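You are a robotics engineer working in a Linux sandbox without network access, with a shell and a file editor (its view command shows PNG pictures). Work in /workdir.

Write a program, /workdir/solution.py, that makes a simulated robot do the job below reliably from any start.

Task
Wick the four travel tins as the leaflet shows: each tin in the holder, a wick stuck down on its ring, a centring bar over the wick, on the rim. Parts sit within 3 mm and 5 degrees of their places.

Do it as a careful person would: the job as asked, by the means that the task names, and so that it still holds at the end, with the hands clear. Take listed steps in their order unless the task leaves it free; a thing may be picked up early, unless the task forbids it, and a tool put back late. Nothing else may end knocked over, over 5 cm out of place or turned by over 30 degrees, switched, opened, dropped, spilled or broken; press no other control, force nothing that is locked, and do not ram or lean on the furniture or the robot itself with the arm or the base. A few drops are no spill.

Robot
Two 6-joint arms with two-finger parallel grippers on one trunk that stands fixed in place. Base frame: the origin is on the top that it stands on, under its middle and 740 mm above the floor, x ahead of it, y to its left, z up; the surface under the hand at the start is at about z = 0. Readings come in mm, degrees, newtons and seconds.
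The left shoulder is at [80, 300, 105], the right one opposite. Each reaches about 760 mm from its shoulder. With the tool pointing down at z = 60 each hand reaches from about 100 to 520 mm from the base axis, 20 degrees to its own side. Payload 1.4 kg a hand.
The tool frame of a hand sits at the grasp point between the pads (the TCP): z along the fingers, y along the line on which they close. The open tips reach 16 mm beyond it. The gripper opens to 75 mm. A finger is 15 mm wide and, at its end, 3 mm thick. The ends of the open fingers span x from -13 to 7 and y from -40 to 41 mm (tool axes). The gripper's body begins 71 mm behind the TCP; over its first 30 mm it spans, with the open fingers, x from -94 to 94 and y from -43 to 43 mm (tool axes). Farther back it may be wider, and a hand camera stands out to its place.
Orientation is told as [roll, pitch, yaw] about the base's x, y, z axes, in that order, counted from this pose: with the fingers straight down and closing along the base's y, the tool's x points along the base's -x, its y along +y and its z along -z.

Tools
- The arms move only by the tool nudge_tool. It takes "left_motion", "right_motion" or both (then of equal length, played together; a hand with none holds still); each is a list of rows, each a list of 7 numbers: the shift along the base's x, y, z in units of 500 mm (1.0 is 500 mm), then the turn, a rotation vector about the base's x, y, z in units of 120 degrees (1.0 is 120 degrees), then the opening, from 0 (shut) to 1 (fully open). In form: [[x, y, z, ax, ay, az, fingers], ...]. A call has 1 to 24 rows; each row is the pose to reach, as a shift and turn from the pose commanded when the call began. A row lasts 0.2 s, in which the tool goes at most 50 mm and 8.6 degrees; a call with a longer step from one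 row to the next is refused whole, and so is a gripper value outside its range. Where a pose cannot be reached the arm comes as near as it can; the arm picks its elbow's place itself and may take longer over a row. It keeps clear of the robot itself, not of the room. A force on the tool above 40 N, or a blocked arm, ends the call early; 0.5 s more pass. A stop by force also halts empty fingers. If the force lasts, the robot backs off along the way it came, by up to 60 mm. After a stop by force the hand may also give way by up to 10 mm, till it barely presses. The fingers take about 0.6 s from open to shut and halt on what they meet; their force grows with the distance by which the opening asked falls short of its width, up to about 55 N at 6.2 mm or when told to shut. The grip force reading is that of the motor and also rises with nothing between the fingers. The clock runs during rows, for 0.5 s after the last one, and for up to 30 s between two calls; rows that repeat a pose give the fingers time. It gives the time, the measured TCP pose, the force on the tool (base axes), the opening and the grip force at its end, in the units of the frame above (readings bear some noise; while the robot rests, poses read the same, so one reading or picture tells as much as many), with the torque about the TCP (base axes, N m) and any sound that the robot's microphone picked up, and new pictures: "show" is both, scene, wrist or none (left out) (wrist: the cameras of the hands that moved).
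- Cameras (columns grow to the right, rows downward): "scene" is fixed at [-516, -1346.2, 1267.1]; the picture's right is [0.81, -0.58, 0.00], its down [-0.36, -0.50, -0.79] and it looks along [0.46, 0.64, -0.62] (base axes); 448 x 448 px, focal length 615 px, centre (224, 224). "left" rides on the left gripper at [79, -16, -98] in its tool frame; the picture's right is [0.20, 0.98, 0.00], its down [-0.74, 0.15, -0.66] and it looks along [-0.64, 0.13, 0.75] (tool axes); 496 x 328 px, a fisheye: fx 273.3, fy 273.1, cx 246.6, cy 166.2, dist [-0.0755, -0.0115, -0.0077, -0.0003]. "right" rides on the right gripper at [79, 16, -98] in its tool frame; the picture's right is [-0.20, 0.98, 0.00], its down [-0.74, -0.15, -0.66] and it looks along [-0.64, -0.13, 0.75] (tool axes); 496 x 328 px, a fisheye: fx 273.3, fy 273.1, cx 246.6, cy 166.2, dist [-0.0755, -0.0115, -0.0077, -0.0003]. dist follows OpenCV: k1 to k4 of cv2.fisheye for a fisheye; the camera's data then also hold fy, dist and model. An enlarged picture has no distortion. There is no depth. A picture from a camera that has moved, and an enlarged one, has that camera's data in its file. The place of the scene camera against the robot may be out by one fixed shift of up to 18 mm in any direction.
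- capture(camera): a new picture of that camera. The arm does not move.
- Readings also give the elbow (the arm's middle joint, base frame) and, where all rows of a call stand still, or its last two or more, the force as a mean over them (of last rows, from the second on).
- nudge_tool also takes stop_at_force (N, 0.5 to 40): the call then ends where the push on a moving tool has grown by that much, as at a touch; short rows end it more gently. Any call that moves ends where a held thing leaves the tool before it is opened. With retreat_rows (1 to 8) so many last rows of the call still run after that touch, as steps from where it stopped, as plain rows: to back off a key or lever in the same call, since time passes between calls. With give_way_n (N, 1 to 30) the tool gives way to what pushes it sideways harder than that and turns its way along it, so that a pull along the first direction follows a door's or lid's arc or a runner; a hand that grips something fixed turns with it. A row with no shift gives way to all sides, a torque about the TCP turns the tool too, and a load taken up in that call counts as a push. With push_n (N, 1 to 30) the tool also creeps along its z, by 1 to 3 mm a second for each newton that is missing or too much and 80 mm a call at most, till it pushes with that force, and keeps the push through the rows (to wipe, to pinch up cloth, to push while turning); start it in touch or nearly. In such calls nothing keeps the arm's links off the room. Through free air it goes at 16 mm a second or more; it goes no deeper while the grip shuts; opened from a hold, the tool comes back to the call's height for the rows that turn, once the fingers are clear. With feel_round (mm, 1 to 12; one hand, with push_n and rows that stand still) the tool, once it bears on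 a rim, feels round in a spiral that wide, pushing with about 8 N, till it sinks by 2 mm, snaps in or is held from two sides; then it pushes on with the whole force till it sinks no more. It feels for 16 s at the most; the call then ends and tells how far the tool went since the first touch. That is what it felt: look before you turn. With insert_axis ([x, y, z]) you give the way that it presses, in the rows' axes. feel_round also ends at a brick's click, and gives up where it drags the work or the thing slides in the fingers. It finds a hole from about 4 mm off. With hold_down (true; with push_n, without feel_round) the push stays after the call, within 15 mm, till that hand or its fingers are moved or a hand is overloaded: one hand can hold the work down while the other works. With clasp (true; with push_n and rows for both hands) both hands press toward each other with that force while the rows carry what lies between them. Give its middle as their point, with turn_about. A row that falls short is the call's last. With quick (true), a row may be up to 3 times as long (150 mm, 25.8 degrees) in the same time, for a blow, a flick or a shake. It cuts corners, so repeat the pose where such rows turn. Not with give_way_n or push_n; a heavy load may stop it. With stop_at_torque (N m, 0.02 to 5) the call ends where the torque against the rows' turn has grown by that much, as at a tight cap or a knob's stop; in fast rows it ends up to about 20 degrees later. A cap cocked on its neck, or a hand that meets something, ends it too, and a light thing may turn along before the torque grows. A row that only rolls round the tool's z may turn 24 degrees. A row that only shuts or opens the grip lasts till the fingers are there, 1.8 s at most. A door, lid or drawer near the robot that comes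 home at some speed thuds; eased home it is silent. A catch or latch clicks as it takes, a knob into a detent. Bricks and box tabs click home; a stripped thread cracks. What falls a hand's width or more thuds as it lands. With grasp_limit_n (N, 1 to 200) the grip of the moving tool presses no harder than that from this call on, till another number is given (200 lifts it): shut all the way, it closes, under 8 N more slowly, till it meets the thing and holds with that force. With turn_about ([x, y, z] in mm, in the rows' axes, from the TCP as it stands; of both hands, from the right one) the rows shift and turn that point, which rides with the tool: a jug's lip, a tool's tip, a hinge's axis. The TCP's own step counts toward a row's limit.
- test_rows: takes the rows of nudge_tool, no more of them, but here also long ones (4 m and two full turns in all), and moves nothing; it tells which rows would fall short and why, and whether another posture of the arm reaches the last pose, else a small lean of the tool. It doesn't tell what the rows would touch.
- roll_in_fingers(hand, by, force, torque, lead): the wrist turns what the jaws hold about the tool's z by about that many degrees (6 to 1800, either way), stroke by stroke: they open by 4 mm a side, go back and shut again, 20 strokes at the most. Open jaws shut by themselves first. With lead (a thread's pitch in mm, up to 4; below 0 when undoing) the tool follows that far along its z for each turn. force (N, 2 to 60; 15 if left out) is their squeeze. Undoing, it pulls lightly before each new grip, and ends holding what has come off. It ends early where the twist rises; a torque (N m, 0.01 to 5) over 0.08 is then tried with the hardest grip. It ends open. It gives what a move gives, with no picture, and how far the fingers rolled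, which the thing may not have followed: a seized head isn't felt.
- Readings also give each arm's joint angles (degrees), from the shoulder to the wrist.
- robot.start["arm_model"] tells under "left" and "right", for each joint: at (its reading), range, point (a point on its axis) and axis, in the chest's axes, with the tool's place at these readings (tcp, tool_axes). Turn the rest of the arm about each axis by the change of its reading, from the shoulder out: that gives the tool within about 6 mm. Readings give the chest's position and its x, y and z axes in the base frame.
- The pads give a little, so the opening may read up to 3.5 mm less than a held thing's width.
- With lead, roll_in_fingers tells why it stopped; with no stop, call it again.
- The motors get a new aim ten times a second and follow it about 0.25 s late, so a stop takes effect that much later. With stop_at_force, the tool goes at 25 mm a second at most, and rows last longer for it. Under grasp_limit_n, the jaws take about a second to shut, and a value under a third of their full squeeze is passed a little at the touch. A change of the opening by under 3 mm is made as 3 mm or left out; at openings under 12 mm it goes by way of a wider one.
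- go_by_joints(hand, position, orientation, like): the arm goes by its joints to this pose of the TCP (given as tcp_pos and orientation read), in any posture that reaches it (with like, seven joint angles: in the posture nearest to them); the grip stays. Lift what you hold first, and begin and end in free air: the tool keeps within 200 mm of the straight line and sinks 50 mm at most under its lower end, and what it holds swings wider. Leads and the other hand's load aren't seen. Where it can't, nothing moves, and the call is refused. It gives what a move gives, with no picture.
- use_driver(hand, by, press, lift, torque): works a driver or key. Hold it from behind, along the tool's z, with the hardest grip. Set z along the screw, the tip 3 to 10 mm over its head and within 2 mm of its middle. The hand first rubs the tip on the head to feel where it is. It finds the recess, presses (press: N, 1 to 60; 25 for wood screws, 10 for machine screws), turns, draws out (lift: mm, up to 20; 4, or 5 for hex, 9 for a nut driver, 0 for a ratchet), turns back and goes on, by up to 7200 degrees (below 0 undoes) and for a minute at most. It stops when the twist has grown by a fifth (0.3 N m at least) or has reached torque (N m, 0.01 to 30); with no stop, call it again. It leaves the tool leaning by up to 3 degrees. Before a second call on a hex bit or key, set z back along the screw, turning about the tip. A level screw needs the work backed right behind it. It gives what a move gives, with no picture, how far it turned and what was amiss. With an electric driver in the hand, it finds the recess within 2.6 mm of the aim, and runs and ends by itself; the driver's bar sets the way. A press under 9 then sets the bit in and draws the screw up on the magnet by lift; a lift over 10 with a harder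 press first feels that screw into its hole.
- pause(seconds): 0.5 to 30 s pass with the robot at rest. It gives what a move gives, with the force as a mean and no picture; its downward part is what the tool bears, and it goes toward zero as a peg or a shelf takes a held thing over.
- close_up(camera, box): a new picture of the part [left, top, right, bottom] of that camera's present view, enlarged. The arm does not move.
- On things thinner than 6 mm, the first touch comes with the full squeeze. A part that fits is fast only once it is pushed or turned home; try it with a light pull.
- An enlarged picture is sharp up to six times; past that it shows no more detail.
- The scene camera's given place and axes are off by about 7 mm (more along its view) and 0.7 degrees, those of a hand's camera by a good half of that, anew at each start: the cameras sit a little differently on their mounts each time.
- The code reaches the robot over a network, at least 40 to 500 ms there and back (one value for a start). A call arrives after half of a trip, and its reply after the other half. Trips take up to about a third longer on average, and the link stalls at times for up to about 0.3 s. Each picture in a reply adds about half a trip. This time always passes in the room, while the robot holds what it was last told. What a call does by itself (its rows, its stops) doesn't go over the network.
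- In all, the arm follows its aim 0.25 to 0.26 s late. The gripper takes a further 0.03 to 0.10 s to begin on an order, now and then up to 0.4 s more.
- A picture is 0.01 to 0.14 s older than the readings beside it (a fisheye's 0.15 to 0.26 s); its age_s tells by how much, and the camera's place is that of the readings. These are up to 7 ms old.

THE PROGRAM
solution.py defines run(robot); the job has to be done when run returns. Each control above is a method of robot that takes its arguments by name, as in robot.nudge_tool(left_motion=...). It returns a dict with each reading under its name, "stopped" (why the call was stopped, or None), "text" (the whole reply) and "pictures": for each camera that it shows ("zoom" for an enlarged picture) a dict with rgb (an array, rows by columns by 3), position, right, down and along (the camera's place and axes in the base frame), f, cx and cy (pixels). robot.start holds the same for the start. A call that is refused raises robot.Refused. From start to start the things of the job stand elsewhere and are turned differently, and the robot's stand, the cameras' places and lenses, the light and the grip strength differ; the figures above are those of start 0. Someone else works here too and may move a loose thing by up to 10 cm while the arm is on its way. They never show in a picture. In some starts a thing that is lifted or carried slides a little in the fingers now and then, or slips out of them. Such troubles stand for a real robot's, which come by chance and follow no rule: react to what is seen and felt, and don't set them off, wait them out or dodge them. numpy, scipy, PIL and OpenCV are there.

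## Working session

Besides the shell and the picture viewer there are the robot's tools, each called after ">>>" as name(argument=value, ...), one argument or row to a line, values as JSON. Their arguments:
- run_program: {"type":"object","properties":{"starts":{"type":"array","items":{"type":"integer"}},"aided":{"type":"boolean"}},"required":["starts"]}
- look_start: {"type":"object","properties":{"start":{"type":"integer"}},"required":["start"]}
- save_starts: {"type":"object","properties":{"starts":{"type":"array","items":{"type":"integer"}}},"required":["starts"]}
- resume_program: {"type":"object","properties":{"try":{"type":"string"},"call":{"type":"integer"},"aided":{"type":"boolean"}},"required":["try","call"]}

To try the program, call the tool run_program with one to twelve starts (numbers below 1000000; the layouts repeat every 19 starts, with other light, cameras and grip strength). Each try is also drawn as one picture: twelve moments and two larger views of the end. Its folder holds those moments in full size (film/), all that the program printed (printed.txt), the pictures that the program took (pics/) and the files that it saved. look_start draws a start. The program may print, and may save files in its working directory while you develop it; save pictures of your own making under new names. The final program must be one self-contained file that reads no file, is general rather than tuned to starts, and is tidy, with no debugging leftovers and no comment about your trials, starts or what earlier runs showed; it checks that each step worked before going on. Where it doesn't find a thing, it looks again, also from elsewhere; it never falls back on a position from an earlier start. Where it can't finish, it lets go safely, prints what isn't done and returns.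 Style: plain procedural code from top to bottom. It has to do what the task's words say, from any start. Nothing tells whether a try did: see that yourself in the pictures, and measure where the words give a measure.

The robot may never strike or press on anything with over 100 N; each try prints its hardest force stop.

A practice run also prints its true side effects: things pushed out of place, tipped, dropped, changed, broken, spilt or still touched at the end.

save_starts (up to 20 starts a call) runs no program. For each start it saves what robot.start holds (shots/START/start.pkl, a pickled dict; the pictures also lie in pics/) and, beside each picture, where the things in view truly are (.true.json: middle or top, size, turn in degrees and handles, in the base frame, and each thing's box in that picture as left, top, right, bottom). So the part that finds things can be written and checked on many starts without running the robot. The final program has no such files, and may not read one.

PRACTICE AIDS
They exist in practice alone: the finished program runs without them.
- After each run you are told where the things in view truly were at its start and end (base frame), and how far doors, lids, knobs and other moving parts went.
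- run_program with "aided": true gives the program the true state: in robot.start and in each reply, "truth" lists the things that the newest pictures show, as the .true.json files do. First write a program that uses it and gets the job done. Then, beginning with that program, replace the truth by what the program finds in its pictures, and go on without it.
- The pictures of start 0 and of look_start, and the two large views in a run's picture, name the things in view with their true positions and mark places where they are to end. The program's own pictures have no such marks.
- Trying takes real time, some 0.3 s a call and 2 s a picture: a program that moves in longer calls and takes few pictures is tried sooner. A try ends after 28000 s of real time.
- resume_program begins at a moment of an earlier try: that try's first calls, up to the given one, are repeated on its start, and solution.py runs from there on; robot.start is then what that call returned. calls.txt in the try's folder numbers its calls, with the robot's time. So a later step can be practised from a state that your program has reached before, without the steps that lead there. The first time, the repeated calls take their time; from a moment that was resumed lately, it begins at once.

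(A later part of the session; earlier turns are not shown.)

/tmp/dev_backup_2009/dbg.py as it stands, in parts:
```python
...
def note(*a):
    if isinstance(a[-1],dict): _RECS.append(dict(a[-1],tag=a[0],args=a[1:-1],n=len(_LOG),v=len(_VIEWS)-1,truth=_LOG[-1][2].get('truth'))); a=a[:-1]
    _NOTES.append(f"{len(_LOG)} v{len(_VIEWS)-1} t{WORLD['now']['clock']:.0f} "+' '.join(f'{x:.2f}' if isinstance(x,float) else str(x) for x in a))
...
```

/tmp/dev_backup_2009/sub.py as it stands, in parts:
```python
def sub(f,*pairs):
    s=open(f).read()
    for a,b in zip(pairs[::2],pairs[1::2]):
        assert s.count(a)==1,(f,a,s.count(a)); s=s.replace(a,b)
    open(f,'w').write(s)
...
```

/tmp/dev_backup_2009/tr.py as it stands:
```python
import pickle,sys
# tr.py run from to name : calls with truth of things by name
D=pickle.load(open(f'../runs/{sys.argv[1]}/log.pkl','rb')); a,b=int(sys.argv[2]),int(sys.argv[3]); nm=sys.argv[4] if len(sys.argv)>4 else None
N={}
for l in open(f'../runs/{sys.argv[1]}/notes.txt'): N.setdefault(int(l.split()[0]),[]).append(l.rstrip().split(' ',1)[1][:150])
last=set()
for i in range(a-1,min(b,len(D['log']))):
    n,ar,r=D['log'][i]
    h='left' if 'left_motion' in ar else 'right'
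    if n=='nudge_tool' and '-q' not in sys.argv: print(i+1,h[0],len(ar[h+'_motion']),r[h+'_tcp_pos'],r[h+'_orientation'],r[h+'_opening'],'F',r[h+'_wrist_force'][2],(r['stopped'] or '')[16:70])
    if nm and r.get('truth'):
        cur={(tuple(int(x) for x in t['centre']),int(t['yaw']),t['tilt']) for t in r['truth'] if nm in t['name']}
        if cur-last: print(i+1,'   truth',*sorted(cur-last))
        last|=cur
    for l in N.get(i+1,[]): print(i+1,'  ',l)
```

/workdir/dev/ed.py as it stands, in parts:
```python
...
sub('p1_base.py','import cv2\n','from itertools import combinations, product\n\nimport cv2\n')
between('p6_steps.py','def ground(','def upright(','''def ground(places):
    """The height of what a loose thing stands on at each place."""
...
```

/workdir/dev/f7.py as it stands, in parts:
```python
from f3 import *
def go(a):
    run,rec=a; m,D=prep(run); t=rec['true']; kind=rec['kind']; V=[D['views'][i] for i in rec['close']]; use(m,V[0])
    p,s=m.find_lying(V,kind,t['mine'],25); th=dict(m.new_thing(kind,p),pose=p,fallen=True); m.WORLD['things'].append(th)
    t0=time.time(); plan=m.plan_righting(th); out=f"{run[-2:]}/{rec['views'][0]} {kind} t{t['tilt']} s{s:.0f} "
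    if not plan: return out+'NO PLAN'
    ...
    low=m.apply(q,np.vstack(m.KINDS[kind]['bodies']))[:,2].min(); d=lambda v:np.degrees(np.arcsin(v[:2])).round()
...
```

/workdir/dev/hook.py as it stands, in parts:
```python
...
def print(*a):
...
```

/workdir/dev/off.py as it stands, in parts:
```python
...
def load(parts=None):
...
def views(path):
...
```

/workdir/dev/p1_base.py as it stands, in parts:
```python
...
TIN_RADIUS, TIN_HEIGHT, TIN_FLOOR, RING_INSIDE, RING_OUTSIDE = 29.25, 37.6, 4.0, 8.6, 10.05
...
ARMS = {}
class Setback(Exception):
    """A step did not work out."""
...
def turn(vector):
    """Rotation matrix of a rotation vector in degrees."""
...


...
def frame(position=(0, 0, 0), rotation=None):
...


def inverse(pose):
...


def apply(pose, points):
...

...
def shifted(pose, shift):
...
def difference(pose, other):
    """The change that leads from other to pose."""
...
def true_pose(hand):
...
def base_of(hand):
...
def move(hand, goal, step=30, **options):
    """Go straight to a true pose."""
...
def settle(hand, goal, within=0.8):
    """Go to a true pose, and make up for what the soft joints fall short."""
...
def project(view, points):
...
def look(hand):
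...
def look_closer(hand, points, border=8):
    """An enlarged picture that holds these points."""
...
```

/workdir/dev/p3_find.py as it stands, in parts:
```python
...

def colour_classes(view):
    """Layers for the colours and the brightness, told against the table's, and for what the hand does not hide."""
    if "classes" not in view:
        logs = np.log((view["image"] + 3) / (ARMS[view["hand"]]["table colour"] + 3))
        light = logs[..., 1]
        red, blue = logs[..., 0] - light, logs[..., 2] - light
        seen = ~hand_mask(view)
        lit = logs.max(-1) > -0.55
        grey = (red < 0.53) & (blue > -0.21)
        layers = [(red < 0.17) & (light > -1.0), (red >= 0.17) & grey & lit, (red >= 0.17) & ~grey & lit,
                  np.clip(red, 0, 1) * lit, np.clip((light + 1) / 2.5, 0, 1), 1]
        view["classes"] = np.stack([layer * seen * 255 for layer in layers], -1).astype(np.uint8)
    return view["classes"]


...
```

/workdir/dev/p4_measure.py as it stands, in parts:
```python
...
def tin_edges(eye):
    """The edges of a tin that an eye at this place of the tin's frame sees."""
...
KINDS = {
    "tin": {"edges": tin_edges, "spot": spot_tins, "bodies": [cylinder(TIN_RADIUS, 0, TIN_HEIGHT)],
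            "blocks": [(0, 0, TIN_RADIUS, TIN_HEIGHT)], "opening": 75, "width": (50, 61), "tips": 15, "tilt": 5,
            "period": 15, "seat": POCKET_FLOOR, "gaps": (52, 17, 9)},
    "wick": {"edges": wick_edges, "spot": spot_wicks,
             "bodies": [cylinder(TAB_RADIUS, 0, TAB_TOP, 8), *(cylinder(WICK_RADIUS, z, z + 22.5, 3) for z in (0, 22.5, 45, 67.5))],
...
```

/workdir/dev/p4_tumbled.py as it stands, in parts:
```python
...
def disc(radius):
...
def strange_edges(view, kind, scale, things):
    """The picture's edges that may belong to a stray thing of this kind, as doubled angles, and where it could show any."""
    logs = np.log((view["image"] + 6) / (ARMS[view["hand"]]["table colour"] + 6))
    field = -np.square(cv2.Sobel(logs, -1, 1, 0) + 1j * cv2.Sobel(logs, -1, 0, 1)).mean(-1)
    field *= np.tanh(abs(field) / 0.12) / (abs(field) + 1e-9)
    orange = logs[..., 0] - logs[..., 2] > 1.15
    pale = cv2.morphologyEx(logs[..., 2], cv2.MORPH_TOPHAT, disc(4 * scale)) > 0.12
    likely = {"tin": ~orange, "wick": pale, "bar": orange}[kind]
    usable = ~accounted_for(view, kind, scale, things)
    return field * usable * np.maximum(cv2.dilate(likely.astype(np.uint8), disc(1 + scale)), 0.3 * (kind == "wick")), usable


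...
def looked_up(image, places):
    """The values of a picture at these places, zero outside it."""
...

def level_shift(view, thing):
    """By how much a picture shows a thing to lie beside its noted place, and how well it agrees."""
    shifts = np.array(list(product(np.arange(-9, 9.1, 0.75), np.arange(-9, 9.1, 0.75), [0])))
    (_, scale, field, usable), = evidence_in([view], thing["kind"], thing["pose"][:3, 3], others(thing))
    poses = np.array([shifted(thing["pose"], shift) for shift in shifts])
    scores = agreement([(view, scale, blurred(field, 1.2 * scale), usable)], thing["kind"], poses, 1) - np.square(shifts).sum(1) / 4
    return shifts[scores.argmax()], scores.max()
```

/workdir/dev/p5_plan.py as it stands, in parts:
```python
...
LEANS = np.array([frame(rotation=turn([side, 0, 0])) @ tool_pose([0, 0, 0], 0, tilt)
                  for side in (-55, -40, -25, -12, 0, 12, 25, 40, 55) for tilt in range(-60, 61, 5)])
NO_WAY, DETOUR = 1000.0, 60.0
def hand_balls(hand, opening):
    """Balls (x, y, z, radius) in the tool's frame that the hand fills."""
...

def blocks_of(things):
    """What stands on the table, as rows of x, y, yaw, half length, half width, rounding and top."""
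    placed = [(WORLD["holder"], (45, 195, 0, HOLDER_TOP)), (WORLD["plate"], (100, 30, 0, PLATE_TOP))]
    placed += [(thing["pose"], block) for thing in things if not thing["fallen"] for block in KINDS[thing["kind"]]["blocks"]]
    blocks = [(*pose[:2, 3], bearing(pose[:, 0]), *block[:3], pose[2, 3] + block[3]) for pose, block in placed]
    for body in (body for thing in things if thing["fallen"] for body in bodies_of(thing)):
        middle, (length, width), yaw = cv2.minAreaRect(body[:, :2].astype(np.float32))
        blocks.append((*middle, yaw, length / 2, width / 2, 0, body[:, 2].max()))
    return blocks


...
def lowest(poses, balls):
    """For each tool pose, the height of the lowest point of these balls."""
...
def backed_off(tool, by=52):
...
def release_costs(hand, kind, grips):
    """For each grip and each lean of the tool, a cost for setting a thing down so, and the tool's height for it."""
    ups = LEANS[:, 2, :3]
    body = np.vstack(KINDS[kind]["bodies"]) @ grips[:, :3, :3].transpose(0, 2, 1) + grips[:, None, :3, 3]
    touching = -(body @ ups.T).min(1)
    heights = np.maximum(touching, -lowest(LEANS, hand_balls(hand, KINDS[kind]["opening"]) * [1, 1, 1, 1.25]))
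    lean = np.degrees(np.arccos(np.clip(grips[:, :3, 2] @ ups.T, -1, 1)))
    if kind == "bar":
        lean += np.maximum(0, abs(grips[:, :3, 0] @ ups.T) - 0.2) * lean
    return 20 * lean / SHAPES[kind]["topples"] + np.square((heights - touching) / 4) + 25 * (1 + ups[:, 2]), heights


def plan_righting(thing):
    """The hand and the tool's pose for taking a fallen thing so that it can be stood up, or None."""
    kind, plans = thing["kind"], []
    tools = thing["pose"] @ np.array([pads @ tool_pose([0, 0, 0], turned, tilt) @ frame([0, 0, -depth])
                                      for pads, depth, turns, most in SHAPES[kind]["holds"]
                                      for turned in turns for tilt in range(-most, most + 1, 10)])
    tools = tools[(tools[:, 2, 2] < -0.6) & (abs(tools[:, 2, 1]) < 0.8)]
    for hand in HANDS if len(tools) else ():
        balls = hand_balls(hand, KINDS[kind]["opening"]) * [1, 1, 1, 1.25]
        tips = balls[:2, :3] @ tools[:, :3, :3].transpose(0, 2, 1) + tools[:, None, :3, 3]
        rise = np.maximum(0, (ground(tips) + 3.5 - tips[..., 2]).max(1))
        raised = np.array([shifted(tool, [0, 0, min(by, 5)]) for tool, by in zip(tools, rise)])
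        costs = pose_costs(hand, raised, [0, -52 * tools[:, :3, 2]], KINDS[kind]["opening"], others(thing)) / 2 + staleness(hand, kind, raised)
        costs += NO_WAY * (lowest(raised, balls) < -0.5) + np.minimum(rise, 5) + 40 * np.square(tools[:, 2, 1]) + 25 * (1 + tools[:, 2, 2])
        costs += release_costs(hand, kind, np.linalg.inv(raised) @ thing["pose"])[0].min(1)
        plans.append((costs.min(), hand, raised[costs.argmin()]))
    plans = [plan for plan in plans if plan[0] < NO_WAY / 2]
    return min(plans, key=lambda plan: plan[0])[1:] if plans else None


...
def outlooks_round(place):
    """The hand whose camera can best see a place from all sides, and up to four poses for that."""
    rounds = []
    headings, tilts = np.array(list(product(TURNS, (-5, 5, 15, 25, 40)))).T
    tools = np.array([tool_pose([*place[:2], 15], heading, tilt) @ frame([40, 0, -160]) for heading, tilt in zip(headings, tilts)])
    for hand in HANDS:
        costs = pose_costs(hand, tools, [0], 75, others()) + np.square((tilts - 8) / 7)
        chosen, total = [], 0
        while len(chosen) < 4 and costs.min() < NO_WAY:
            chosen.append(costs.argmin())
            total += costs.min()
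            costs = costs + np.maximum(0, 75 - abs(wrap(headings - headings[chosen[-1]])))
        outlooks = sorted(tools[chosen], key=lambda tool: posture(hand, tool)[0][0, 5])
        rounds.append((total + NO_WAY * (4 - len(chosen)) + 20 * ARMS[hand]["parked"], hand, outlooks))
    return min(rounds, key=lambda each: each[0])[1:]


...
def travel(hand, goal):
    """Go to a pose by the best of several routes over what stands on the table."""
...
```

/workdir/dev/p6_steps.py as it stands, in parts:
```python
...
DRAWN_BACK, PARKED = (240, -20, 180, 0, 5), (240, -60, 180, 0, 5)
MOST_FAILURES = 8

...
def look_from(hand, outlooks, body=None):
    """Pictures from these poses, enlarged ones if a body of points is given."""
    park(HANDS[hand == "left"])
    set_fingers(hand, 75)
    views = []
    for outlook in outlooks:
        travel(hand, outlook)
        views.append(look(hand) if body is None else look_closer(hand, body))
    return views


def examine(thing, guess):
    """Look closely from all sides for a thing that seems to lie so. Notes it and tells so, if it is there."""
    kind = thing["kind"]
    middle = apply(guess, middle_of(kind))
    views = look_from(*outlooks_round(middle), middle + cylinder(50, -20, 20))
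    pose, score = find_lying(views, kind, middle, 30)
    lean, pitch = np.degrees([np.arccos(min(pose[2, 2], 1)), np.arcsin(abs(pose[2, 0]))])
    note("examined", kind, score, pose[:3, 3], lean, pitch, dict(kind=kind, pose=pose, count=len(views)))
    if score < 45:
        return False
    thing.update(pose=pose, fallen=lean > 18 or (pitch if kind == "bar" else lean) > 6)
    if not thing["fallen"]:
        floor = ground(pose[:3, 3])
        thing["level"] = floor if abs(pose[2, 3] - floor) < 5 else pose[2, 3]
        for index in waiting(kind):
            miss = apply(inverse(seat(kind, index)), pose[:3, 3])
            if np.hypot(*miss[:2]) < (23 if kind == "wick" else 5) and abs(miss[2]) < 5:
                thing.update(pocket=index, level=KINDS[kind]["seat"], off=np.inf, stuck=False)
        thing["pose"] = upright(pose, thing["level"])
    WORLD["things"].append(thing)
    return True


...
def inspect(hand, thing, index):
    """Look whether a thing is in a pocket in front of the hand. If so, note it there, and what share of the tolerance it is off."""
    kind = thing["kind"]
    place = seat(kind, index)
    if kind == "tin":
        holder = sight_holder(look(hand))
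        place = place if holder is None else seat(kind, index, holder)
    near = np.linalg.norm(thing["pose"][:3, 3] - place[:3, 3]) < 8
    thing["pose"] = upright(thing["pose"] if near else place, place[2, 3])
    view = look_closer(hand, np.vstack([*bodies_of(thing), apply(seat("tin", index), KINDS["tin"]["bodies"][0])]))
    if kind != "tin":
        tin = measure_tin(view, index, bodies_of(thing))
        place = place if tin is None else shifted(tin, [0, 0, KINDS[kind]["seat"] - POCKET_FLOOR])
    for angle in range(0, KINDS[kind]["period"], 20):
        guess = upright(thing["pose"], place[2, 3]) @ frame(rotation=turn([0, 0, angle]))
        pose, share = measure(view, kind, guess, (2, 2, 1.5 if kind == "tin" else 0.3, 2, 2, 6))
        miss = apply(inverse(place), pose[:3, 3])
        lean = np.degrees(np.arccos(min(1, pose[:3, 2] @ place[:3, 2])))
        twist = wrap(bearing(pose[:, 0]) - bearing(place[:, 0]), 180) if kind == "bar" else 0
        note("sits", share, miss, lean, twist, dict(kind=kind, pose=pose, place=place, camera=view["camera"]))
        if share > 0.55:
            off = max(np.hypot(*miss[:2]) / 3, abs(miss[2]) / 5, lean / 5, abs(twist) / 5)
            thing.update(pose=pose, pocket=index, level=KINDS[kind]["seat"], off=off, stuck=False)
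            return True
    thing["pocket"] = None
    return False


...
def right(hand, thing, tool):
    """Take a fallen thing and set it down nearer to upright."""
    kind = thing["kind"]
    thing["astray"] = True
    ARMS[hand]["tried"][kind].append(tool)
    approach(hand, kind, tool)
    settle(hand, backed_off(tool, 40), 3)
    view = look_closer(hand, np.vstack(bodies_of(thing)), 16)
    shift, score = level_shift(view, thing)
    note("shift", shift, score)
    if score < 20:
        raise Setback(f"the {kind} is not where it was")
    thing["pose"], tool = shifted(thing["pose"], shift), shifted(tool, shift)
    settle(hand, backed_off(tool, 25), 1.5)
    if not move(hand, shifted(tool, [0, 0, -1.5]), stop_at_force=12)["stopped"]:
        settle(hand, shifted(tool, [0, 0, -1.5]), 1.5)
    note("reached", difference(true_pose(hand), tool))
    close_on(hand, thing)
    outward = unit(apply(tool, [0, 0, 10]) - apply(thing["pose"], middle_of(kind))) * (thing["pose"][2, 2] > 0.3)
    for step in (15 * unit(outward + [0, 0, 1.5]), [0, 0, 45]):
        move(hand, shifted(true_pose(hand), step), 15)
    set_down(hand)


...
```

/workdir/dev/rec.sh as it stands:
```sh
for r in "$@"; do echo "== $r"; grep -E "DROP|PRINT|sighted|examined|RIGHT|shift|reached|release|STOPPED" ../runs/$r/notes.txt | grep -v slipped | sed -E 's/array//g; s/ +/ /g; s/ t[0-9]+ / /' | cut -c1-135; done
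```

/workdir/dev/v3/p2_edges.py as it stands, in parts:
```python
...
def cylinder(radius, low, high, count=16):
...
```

```bash
cd /workdir/dev; sh rec.sh 021_start34 | sed -n 1,40p; sh rec.sh 021_start29 | head -20; python3 tr.py 021_start29 203 216; python3 tr.py 021_start34 250 280 'travel tin' -q | grep truth | cut -c1-150
```

```text
== 021_start34
153 v51 DROP tin 0
166 v55 sighted tin 132.98 [440.5 52.4 -0.4]
175 v59 examined tin 217.29 [438.7 52.4 39.2] 179.79 0.08
175 v59 RIGHT tin ('left', ([436.7, 57.8, 21.1]), [-0.64, 0.0, -0.77], ([ 0.3, 0.6, 25.8]))
180 v60 shift [-1.5 0.8 0. ] 81.31
182 v60 reached [-1.1 0.3 -1.1 0.1 0.2 -0.2]
185 v60 release [360. 159.5 34.7] [-0.5, -0.86, -0.0] [0.77, 0.0, -0.64]
202 v64 sighted tin 117.92 [366.8 176.5 29.5]
211 v68 examined tin 164.63 [346.9 142.5 29.9] 90.69 74.27
211 v68 RIGHT tin ('left', ([358.7, 163.3, 32.8]), [0.77, 0.01, -0.63], ([-3.1, 0.8, 16.2]))
215 v69 shift [2.2 0. 0. ] 186.95
217 v69 reached [ 4.1 6.2 8.4 -0.4 -0.4 0.3]
220 v69 release [349. 165.3 32.1] [-0.01, 0.0, 1.0] [-0.64, 0.0, -0.77]
236 v73 sighted tin 222.27 [361.2 157.7 0.5]
245 v77 examined tin 236.34 [360. 158.2 0.7] 0.74 0.37
255 v79 DROP tin 13
268 v83 sighted tin 24.98 [316.2 14.1 45.1]
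277 v87 examined tin 13.57 [273.3 -5.3 22.9] 86.12 0.83
352 v117 examined tin 151.85 [ 510. -461.5 30.2] 89.67 29.35
352 v117 RIGHT tin ('right', ([ 481.3, -472.7, 37.2]), [-0.64, -0.01, -0.77], ([-0.4, 0.7, 24.4]))
357 v118 shift [0. 1.5 0. ] 169.65
359 v118 reached [-0.7 -0.9 -1.8 -0.1 0.1 0. ]
362 v118 release [ 215.5 -540.8 31.3] [0.0, 0.01, 1.0] [0.77, 0.0, -0.64]
380 v122 sighted tin 221.63 [ 223.1 -535. 3.1]
389 v126 examined tin 226.91 [ 221.2 -535. 3.8] 0.82 0.45
477 v147 DROP wick 7
496 v152 sighted wick 57.56 [ 300.9 -230.4 15.3]
506 v156 examined wick 108.12 [ 300.5 -229.7 15.7] 51.82 51.81
506 v156 RIGHT wick ('right', ([ 330.5, -180.8, 69.6]), [0.19, -0.19, -0.96], ([ 0.6, -0.2, 70.8]))
511 v157 shift [ 0.8 -3. 0. ] 136.44
513 v157 reached [-0. -0.6 -0.5 0.1 0.3 -0.1]
516 v157 release [158.8 -6.5 77.4] [0.0, -0.0, 1.0] [-0.64, 0.0, -0.77]
537 v161 sighted wick 106.91 [160.5 -3.2 1.5]
554 v165 examined wick 127.20 [160.4 -3.6 1.6] 0.74 0.20
588 v172 DROP wick 1
602 v176 sighted wick 90.12 [190.2 -31.2 3.1]
614 v180 examined wick 124.64 [189.1 -31.1 1.4] 0.64 0.36
782 v214 PRINT All four tins are wicked.
== 021_start29
71 v27 DROP tin 20
88 v31 sighted tin 36.24 [329.3 172.7 26.3]
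98 v35 examined tin 163.55 [319.9 168.8 11.6] 26.27 25.01
98 v35 RIGHT tin ('left', ([328.2, 177.8, 42.3]), [-0.19, -0.32, -0.93], ([ 0.4, -0.3, 24.1]))
102 v36 shift [-0.8 -0.8 0. ] 173.48
104 v36 reached [ 0.4 -0.6 -1.8 0. -0.1 0.2]
107 v36 release [198.1 578.1 31.1] [-0.0, 0.0, 1.0] [-0.5, 0.0, -0.87]
123 v40 sighted tin 233.51 [200.1 582.8 2.1]
132 v44 examined tin 259.27 [199.2 582.1 2.7] 0.46 0.02
197 v63 DROP tin 7
214 v65 PRINT Trying again: the right arm was held up on its way.
337 v102 PRINT Trying again: the tin is not where it was.
346 v106 sighted tin 202.61 [-17. 116.5 2.9]
357 v110 examined tin 221.76 [-17.1 115.9 3.8] 0.69 0.54
374 v112 DROP tin 18
392 v116 sighted tin 72.67 [291.7 13.3 30.3]
401 v120 examined tin 155.26 [287.5 50.8 29.6] 89.68 32.21
401 v120 RIGHT tin ('right', ([289.4, 25.9, 38.7]), [0.01, -0.04, -1.0], ([ 0.5, 0.9, 25. ]))
410 v121 shift [ 2.2 -2.2 0. ] 113.56
203 r 1 [-34.2, 168.5, 195.2] [-8.3, -37.2, 61.8] 74.9 F -0.3 
204 r 7 [185.8, 164.5, 194.9] [-7.6, -37.5, 35.0] 74.9 F -1.3 
205 r 14 [125.7, 124.8, 164.4] [-4.3, -13.4, 121.5] 74.9 F 0.1 
206 r 7 [86.9, 130.7, 157.6] [-5.2, -25.7, 164.8] 74.9 F 0.3 
207 r 1 [86.9, 127.8, 155.5] [-4.9, -25.7, 164.6] 74.9 F 0.5 
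209 r 4 [106.6, 90.1, 124.5] [-5.6, -40.9, 151.2] 74.9 F 1.0 
211 r 3 [107.3, 85.3, 214.9] [-5.4, -41.0, 151.1] 74.9 F -1.5 
212 r 14 [169.0, 45.7, 201.4] [-1.2, -15.2, 57.2] 74.9 F -0.3 
213 r 11 [247.2, 59.5, 218.1] [10.4, -40.3, -18.6] 74.9 F -1.6 
214 r 11 [-0.9, 99.9, 218.7] [10.4, -40.7, 17.9] 74.9 F -1.4 
214    v65 t325 TEXT ["right hand out of reach, approached as far as the arm can: row 8 (row 8: the arm would meet the robot's body; short by 22.0 mm and 3.0
214    v65 t325 PRINT Trying again: the right arm was held up on its way.
214    v65 t325 PLAN tin left [199.2 582.1] 330 6 [215.  80.] 1
215 r 14 [357.2, -148.8, 212.3] [-6.9, -24.4, -14.8] 74.9 F 1.2 
216 r 14 [253.0, -488.9, 209.7] [-2.1, -10.9, -54.4] 74.9 F 1.5 
250    truth ((319, -220, 25), 160, 0) ((319, -40, 25), -115, 0) ((320, -310, 25), 129, 0) ((358, 161, 19), -88, 0)
253    truth ((358, 160, 19), -89, 0)
254    truth ((342, 168, 67), -88, 0)
255    truth ((320, -39, 25), -113, 0) ((414, -235, 29), -66, 90)
256    truth ((451, -318, 29), 114, 90)
257    truth ((514, -463, 29), 114, 90)
```

```bash
cd /workdir/dev; python3 - <<'E'
import pickle,numpy as np,glob
from scipy.spatial.transform import Rotation as Ro
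for run in sorted(glob.glob('../runs/021*')):
    D=pickle.load(open(run+'/log.pkl','rb')); L=D['log']
    for i,(n,a,r) in enumerate(L):
        if n=='nudge_tool' and a.get('stop_at_force') in (12,6):
            h='left' if 'left_motion' in a else 'right'; R=Ro.from_euler('xyz',r[h+'_orientation'],degrees=True).as_matrix()@np.diag([-1,1,-1])
            p0=np.array(L[i-1][2].get(h+'_tcp_pos')); want=p0+np.array(a[h+'_motion'][-1][:3])*500
            print(run[-2:],i+1,a['stop_at_force'],R[2].round(2),'z',r[h+'_tcp_pos'][2],'short',(r[h+'_tcp_pos']-want).round(0),'F',r[h+'_wrist_force'],'T',r[h+'_ft_torque'],'STOP' if r['stopped'] else '')
E
```

```text
27 112 12 [-0.63 -0.03 -0.77] z 19.0 short [ 0.  1. -0.] F [-0.7, -0.2, -0.3] T [0.04, 0.02, 0.0] 
27 121 6 [ 0.73  0.25 -0.63] z 47.0 short [ 1. -0. 13.] F [0.1, -0.8, -0.3] T [0.04, 0.02, 0.01] STOP
27 151 12 [ 0.76  0.09 -0.65] z 41.7 short [-0. -9.  9.] F [-1.1, 0.6, 0.3] T [-0.04, 0.01, 0.02] STOP
27 160 6 [-0.66 -0.03 -0.75] z 41.1 short [ 1. -1.  1.] F [-0.7, 1.0, 2.8] T [-0.03, 0.03, 0.02] 
27 221 12 [-0.63  0.18 -0.75] z 39.4 short [-1.  1.  0.] F [-0.3, 0.2, -0.1] T [-0.03, 0.01, -0.04] 
27 230 6 [ 0.71 -0.07 -0.7 ] z 35.1 short [ 0. -1.  0.] F [-0.4, -0.6, 0.7] T [0.02, 0.03, -0.01] 
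27 295 12 [ 0.77 -0.07 -0.64] z 45.0 short [-8.  5. 10.] F [-0.9, -1.7, 0.5] T [-0.03, -0.01, 0.01] STOP
27 304 6 [-0.75 -0.18 -0.63] z 44.6 short [-0. -1. -0.] F [0.4, -0.3, 1.7] T [-0.03, -0.02, -0.01] 
27 336 12 [ 0.74 -0.13 -0.66] z 42.3 short [10. -1.  9.] F [-0.9, -1.1, 0.6] T [-0.01, -0.05, 0.05] STOP
27 344 6 [-0.66  0.03 -0.75] z 38.6 short [-0.  1.  1.] F [-0.5, -0.3, 1.9] T [0.0, 0.03, -0.06] 
27 385 12 [-0.64  0.05 -0.76] z 22.4 short [-0. -1.  0.] F [-0.6, -4.3, 5.2] T [-0.05, -0.22, -0.13] 
27 394 6 [ 0.76  0.17 -0.63] z 50.0 short [-0.  1. 17.] F [-0.2, -1.6, -0.3] T [-0.01, 0.04, -0.02] STOP
27 428 12 [-0.46 -0.34 -0.82] z 33.6 short [-0. -0. -1.] F [-0.2, -0.2, 1.7] T [0.0, -0.03, -0.01] 
27 435 6 [ 0.64  0.03 -0.77] z 32.0 short [1. 0. 1.] F [0.1, 1.1, 1.2] T [-0.01, -0.05, -0.01] 
27 582 12 [-0.78 -0.03 -0.62] z 40.1 short [-0. -0.  0.] F [0.0, -0.2, 0.3] T [0.0, 0.02, -0.02] 
27 591 6 [ 0.74  0.24 -0.63] z 46.6 short [ 1.  0. 12.] F [0.0, -1.1, 1.2] T [-0.13, 0.01, 0.0] STOP
27 618 12 [ 0.31 -0.09 -0.95] z 31.0 short [ 1. -1.  0.] F [-0.1, -0.2, 0.2] T [0.01, 0.0, -0.04] 
27 626 6 [-0.74 -0.25 -0.62] z 30.8 short [-0.  0.  0.] F [-1.6, 0.2, 1.9] T [0.01, 0.06, 0.02] 
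29 104 12 [-0.27 -0.33 -0.91] z 44.1 short [ 0. -1. -0.] F [-0.4, -0.8, 0.4] T [-0.02, -0.05, -0.03] 
29 113 6 [-0.55  0.02 -0.83] z 40.7 short [-1.  1.  1.] F [-0.4, 0.0, 1.3] T [-0.03, -0.01, -0.01] 
29 412 12 [-0.09 -0.1  -0.99] z 48.2 short [-0.  1.  1.] F [-0.8, 0.9, 0.1] T [-0.01, -0.03, -0.01] 
29 420 6 [ 0.74 -0.11 -0.66] z 42.0 short [-1. -0.  3.] F [-0.2, 0.4, 3.1] T [0.01, -0.02, 0.01] 
31 296 12 [-0.34 -0.2  -0.92] z 28.2 short [-0.  1.  3.] F [-1.2, 2.3, 9.6] T [-0.07, 0.04, -0.05] 
31 306 6 [ 0.78 -0.05 -0.63] z 50.6 short [0. 0. 1.] F [-0.1, -0.3, 0.7] T [0.03, 0.01, 0.02] 
33 212 12 [-0.31 -0.4  -0.86] z 42.7 short [ 1. -0.  2.] F [-2.0, 4.8, 5.1] T [0.08, 0.0, 0.01] 
33 221 6 [ 0.84 -0.03 -0.54] z 57.3 short [-1. -1.  3.] F [-0.2, 0.4, 2.4] T [0.06, -0.03, -0.02] 
34 182 12 [-0.69  0.13 -0.71] z 34.6 short [-1.  0.  0.] F [-0.3, 1.3, -0.7] T [-0.03, 0.03, -0.02] 
34 191 6 [ 0.73 -0.13 -0.68] z 31.3 short [-1. -1.  5.] F [1.9, 0.2, 2.2] T [0.12, -0.13, 0.02] STOP
34 217 12 [ 0.73 -0.13 -0.67] z 31.7 short [ 4.  7. 10.] F [-0.2, 0.0, -0.2] T [-0.01, -0.1, -0.03] STOP
34 226 6 [-0.72  0.06 -0.69] z 50.7 short [ 1. -0.  0.] F [-1.5, 0.5, 3.0] T [0.08, 0.06, 0.01] 
34 359 12 [-0.68 -0.   -0.73] z 41.9 short [-1. -1. -0.] F [-0.2, 0.6, 0.2] T [-0.01, 0.01, -0.04] 
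34 368 6 [ 0.79  0.02 -0.61] z 47.3 short [ 1. -1. 10.] F [-0.6, 0.4, 0.4] T [-0.08, 0.07, -0.07] STOP
34 513 12 [ 0.14 -0.15 -0.98] z 64.9 short [ 0. -1.  1.] F [1.2, 0.3, 0.6] T [0.03, 0.02, -0.04] 
34 521 6 [-0.67  0.05 -0.74] z 90.6 short [-1.  0.  1.] F [-0.3, 0.3, 0.4] T [-0.03, 0.01, -0.02] 
36 186 12 [-0.2   0.11 -0.97] z 41.7 short [0. 1. 0.] F [0.3, -0.2, 0.6] T [0.0, -0.03, 0.0] 
36 194 6 [-0.51  0.02 -0.86] z 34.9 short [-0.  1.  2.] F [0.2, -0.1, 0.4] T [-0.03, 0.0, -0.01] STOP
36 335 12 [-0.75 -0.   -0.66] z 21.9 short [-0.  0. -0.] F [1.3, 0.7, 0.1] T [-0.04, 0.02, 0.03] 
36 346 6 [ 0.82  0.2  -0.54] z 62.3 short [ 1. -1. 16.] F [0.1, -3.2, 3.9] T [-0.13, 0.37, 0.2] STOP
36 374 12 [ 0.77 -0.01 -0.64] z 42.7 short [-7. -3.  9.] F [-1.1, 0.3, -0.2] T [0.01, 0.0, 0.02] STOP
36 383 6 [-0.65  0.01 -0.76] z 34.2 short [-1.  1.  1.] F [-0.1, 0.5, -0.9] T [0.03, 0.06, 0.0] 
36 410 12 [-0.64 -0.   -0.77] z 17.9 short [-1.  0. -1.] F [-2.2, 1.9, 3.6] T [0.14, -0.05, 0.06] 
36 419 6 [ 0.75 -0.21 -0.63] z 49.0 short [-0. -0. 13.] F [0.4, -0.7, 1.4] T [0.09, -0.12, -0.09] STOP
36 448 12 [ 0.65 -0.02 -0.76] z 38.6 short [-1.  1.  1.] F [1.3, -1.0, -0.4] T [0.04, 0.03, -0.04] 
36 457 6 [-0.77  0.01 -0.64] z 32.4 short [ 1. -0.  1.] F [-0.2, 0.5, 0.6] T [0.03, 0.02, 0.01] 
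36 484 12 [-0.63  0.   -0.78] z 18.5 short [-1.  0. -0.] F [0.5, 1.0, 1.0] T [0.04, 0.01, 0.01] 
36 493 6 [ 0.75 -0.21 -0.63] z 48.7 short [-0. -0. 13.] F [0.6, -1.2, -0.1] T [-0.01, 0.05, 0.0] STOP
```

```bash
cd /workdir/runs/021_start36; ls film; python3 - <<'E'
import cv2,glob,numpy as np
fs=sorted(glob.glob('film/*.png')); ims=[cv2.imread(f) for f in fs]; print([i.shape for i in ims][:3])
cv2.imwrite('/workdir/pics/z.png',np.vstack([np.hstack([cv2.resize(i[i.shape[0]//5:i.shape[0]*4//5,i.shape[1]//5:i.shape[1]*4//5],(430,430),interpolation=cv2.INTER_CUBIC) for i in ims[k:k+3]]) for k in (4,7)]))
E
```

```text
00_0s.png
01_39s.png
02_97s.png
03_122s.png
04_192s.png
05_270s.png
06_382s.png
07_534s.png
08_735s.png
09_863s.png
10_1010s.png
11_1162s.png
[(400, 640, 3), (400, 640, 3), (400, 640, 3)]
```

View /workdir/pics/z.png

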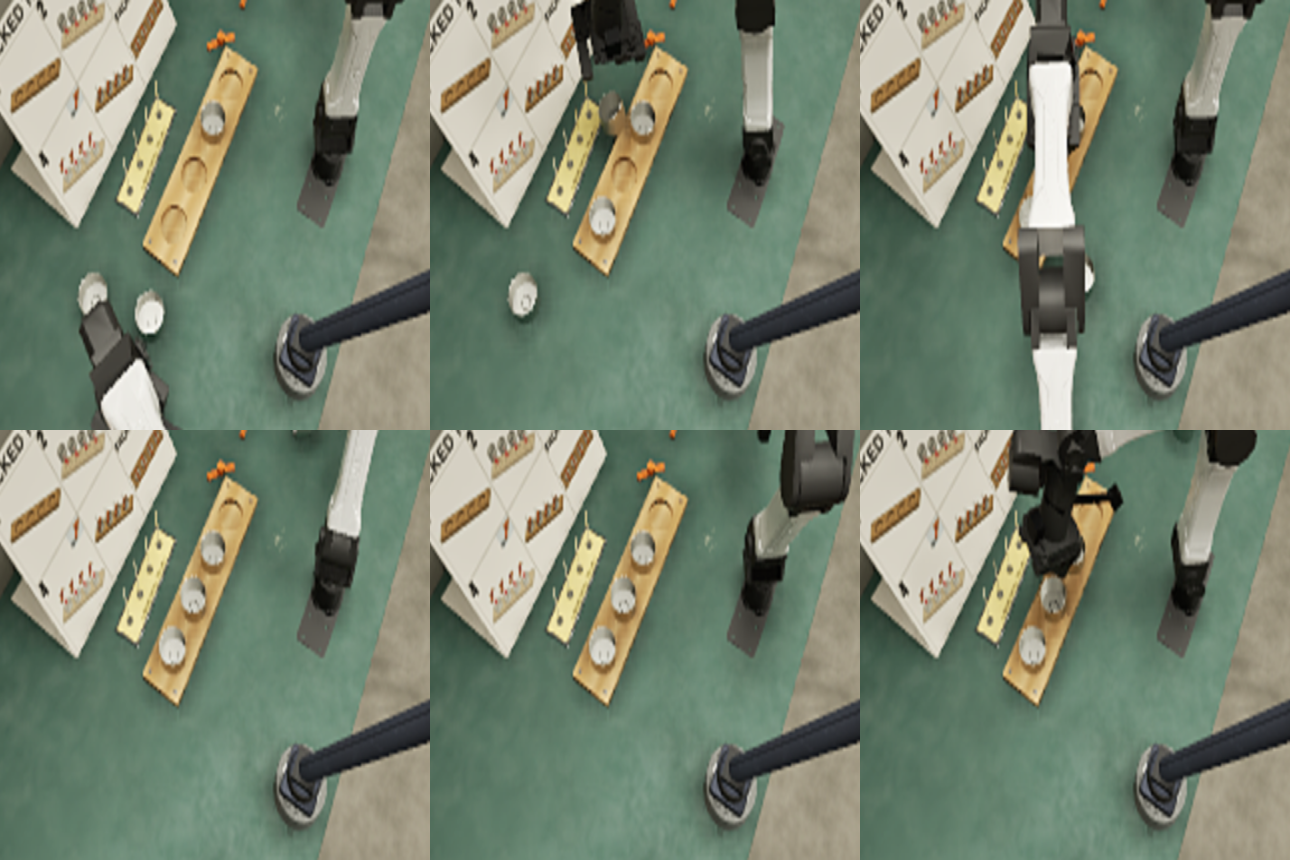

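```bash
cd /workdir/dev; export OMP_NUM_THREADS=1 OPENBLAS_NUM_THREADS=1; python3 - <<'E'
from sub import *
sub('p5_plan.py','''def blocks_of(''','''def leaning_balls(hand, kind):
    """The hand's balls with the room that it needs over the table when it leans far."""
    back = [(-88, side * 26, -58, 16) for side in (-1, 1)]
    return np.vstack([hand_balls(hand, KINDS[kind]["opening"]), back]) * [1, 1, 1, 1.25]


def blocks_of(''',
'''-lowest(LEANS, hand_balls(hand, KINDS[kind]["opening"]) * [1, 1, 1, 1.25]))''','''-lowest(LEANS, leaning_balls(hand, kind)))''',
'''        balls = hand_balls(hand, KINDS[kind]["opening"]) * [1, 1, 1, 1.25]
''','''        balls = leaning_balls(hand, kind)
''',
'''        rounds.append((total + NO_WAY * (4 - len(chosen)) + 20 * ARMS[hand]["parked"], hand, outlooks))''',
'''        total += NO_WAY * (4 - len(chosen)) + 20 * ARMS[hand]["parked"] + np.linalg.norm(place - base_of(hand)) / 3
        rounds.append((total, hand, outlooks))''')
sub('p3_find.py','''def colour_classes(view):''','''def against_table(view):
    """The logarithms of a picture's colours over the table's."""
    return np.log((view["image"] + 3) / (ARMS[view["hand"]]["table colour"] + 3))


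def colour_classes(view):''','''        logs = np.log((view["image"] + 3) / (ARMS[view["hand"]]["table colour"] + 3))
        light''','''        logs = against_table(view)
        light''')
sub('p4_tumbled.py','''    logs = np.log((view["image"] + 6) / (ARMS[view["hand"]]["table colour"] + 6))
''','''    logs = against_table(view)
''','''def level_shift(''','''def openness(views, pose):
    """How much a tin's top looks like its open end: with the black ring deep inside, or else matt grey and no mirror."""
    rings, tints = [], []
    for view in views:
        eye = apply(inverse(pose), view["camera"][:3, 3])
        if eye[2] - TIN_HEIGHT > 0.15 * np.linalg.norm(eye):
            logs, kernel = against_table(view), disc(1.5 * view["f"] / np.linalg.norm(eye))
            dark = cv2.dilate(cv2.morphologyEx(logs[..., 1], cv2.MORPH_BLACKHAT, kernel), kernel)
            rings.extend(looked_up(dark, project(view, apply(pose, tin_edges(eye)[-1][0]))))
            tints.extend(looked_up(logs[..., 0] - logs[..., 1], project(view, apply(pose, cylinder(16, TIN_HEIGHT, TIN_HEIGHT)))))
    if len(rings) > 8:
        return 2 if np.median(rings) > 0.7 else -2
    return max(-1, 1 - abs(np.median(tints) - 0.3) / 0.06) if tints else 0


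def level_shift(''')
sub('p6_steps.py','''    lean, pitch = np.degrees(''','''    if kind == "tin":
        pose = max(pose, pose @ frame([0, 0, TIN_HEIGHT], turn([180, 0, 0])), key=lambda pose: openness(views, pose))
    lean, pitch = np.degrees(''',
'''        travel(hand, outlook)
        views.append(look(hand) if body is None else look_closer(hand, body))
    return views
''','''        try:
            travel(hand, outlook)
        except Setback as setback:
            print(f"Leaving out a view: {setback}.")
            continue
        views.append(look(hand) if body is None else look_closer(hand, body))
    if len(views) < 2:
        raise Setback("a place cannot be seen from enough sides")
    return views
''','MOST_FAILURES = 8','MOST_FAILURES = 10',
'''    if not move(hand, shifted(tool, [0, 0, -1.5]), stop_at_force=12)["stopped"]:
        settle(hand, shifted(tool, [0, 0, -1.5]), 1.5)
    note("reached", difference(true_pose(hand), tool))
''','''    if not move(hand, shifted(tool, [0, 0, -1]), stop_at_force=10)["stopped"]:
        settle(hand, shifted(tool, [0, 0, -1]), 2)
    note("reached", difference(true_pose(hand), tool))
    if np.linalg.norm((true_pose(hand) - tool)[:3, 3]) > 8:
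        move(hand, backed_off(true_pose(hand), 40))
        raise Setback(f"the fingers do not get round the {kind}")
''')
E
cat >> f10.py <<'E'
    assert m.openness(V,p)>m.openness(V,p@F),name
E
sed -i 's/^    print(f"{name:7}.*$//' f10.py; sh build.sh; python3 f10.py 021 && echo ends ok; python3 f3.py close tinbarwick | tail -1;  python3 f3.py wide tinbarwick | tail -1; python3 f7.py tinwick; sh build_hook.sh 0.15 0.4 0.7 4
```

```text
ends ok
19 of 21 time 4.61466383934021
40 of 44 time 4.292723178863525
27/71 wick t90 s125 right take[30.  4.] pad[ 1. -0. 52.] rel[-60.   0.] at[157.  -9.  57.] lean 0 drop -0 margin [14.] 0.9s
29/58 tin t22 s178 left take[-12.   1.] pad[ 0. -0. 24.] rel[10.  0.] at[321. 481.  34.] lean 0 drop -0 margin [21.] 0.9s
29/74 wick t105 s120 right take[-44.   7.] pad[ 0.  2. 70.] rel[60.  0.] at[ 361. -390.   75.] lean 0 drop 0 margin [24.] 0.6s
29/85 wick t48 s89 left take[-8.  2.] pad[ 0. -1. 71.] rel[40.  0.] at[315. 485.  78.] lean 0 drop 0 margin [29.] 0.9s
29/95 wick t52 s99 left take[  5. -14.] pad[-1. -0. 70.] rel[60.  0.] at[354. 428.  75.] lean 0 drop -0 margin [23.] 0.8s
31/68 wick t88 s66 right take[-22.   7.] pad[ 1.  5. 35.] rel[-58.  12.] at[ 190. -543.   48.] lean 51 drop 11 margin [29.] 0.6s
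33/28 tin t14 s138 right take[-4.  0.] pad[-0. -0. 24.] rel[10.  0.] at[ 102. -580.   34.] lean 0 drop 0 margin [21.] 0.8s
33/61 tin t81 s108 right take[-30. -13.] pad[-5. -1. 18.] rel[ 39. -12.] at[ 102. -578.   37.] lean 32 drop 1 margin [31.] 0.7s
35/74 wick t86 s62 right take[-24.   3.] pad[-2. -3. 71.] rel[60.  0.] at[ 289. -546.   76.] lean 0 drop -0 margin [23.] 0.8s
37/63 tin t26 s172 left take[-17.  -0.] pad[ 0.  0. 24.] rel[10.  0.] at[361. 339.  34.] lean 0 drop 0 margin [20.] 0.7s
```

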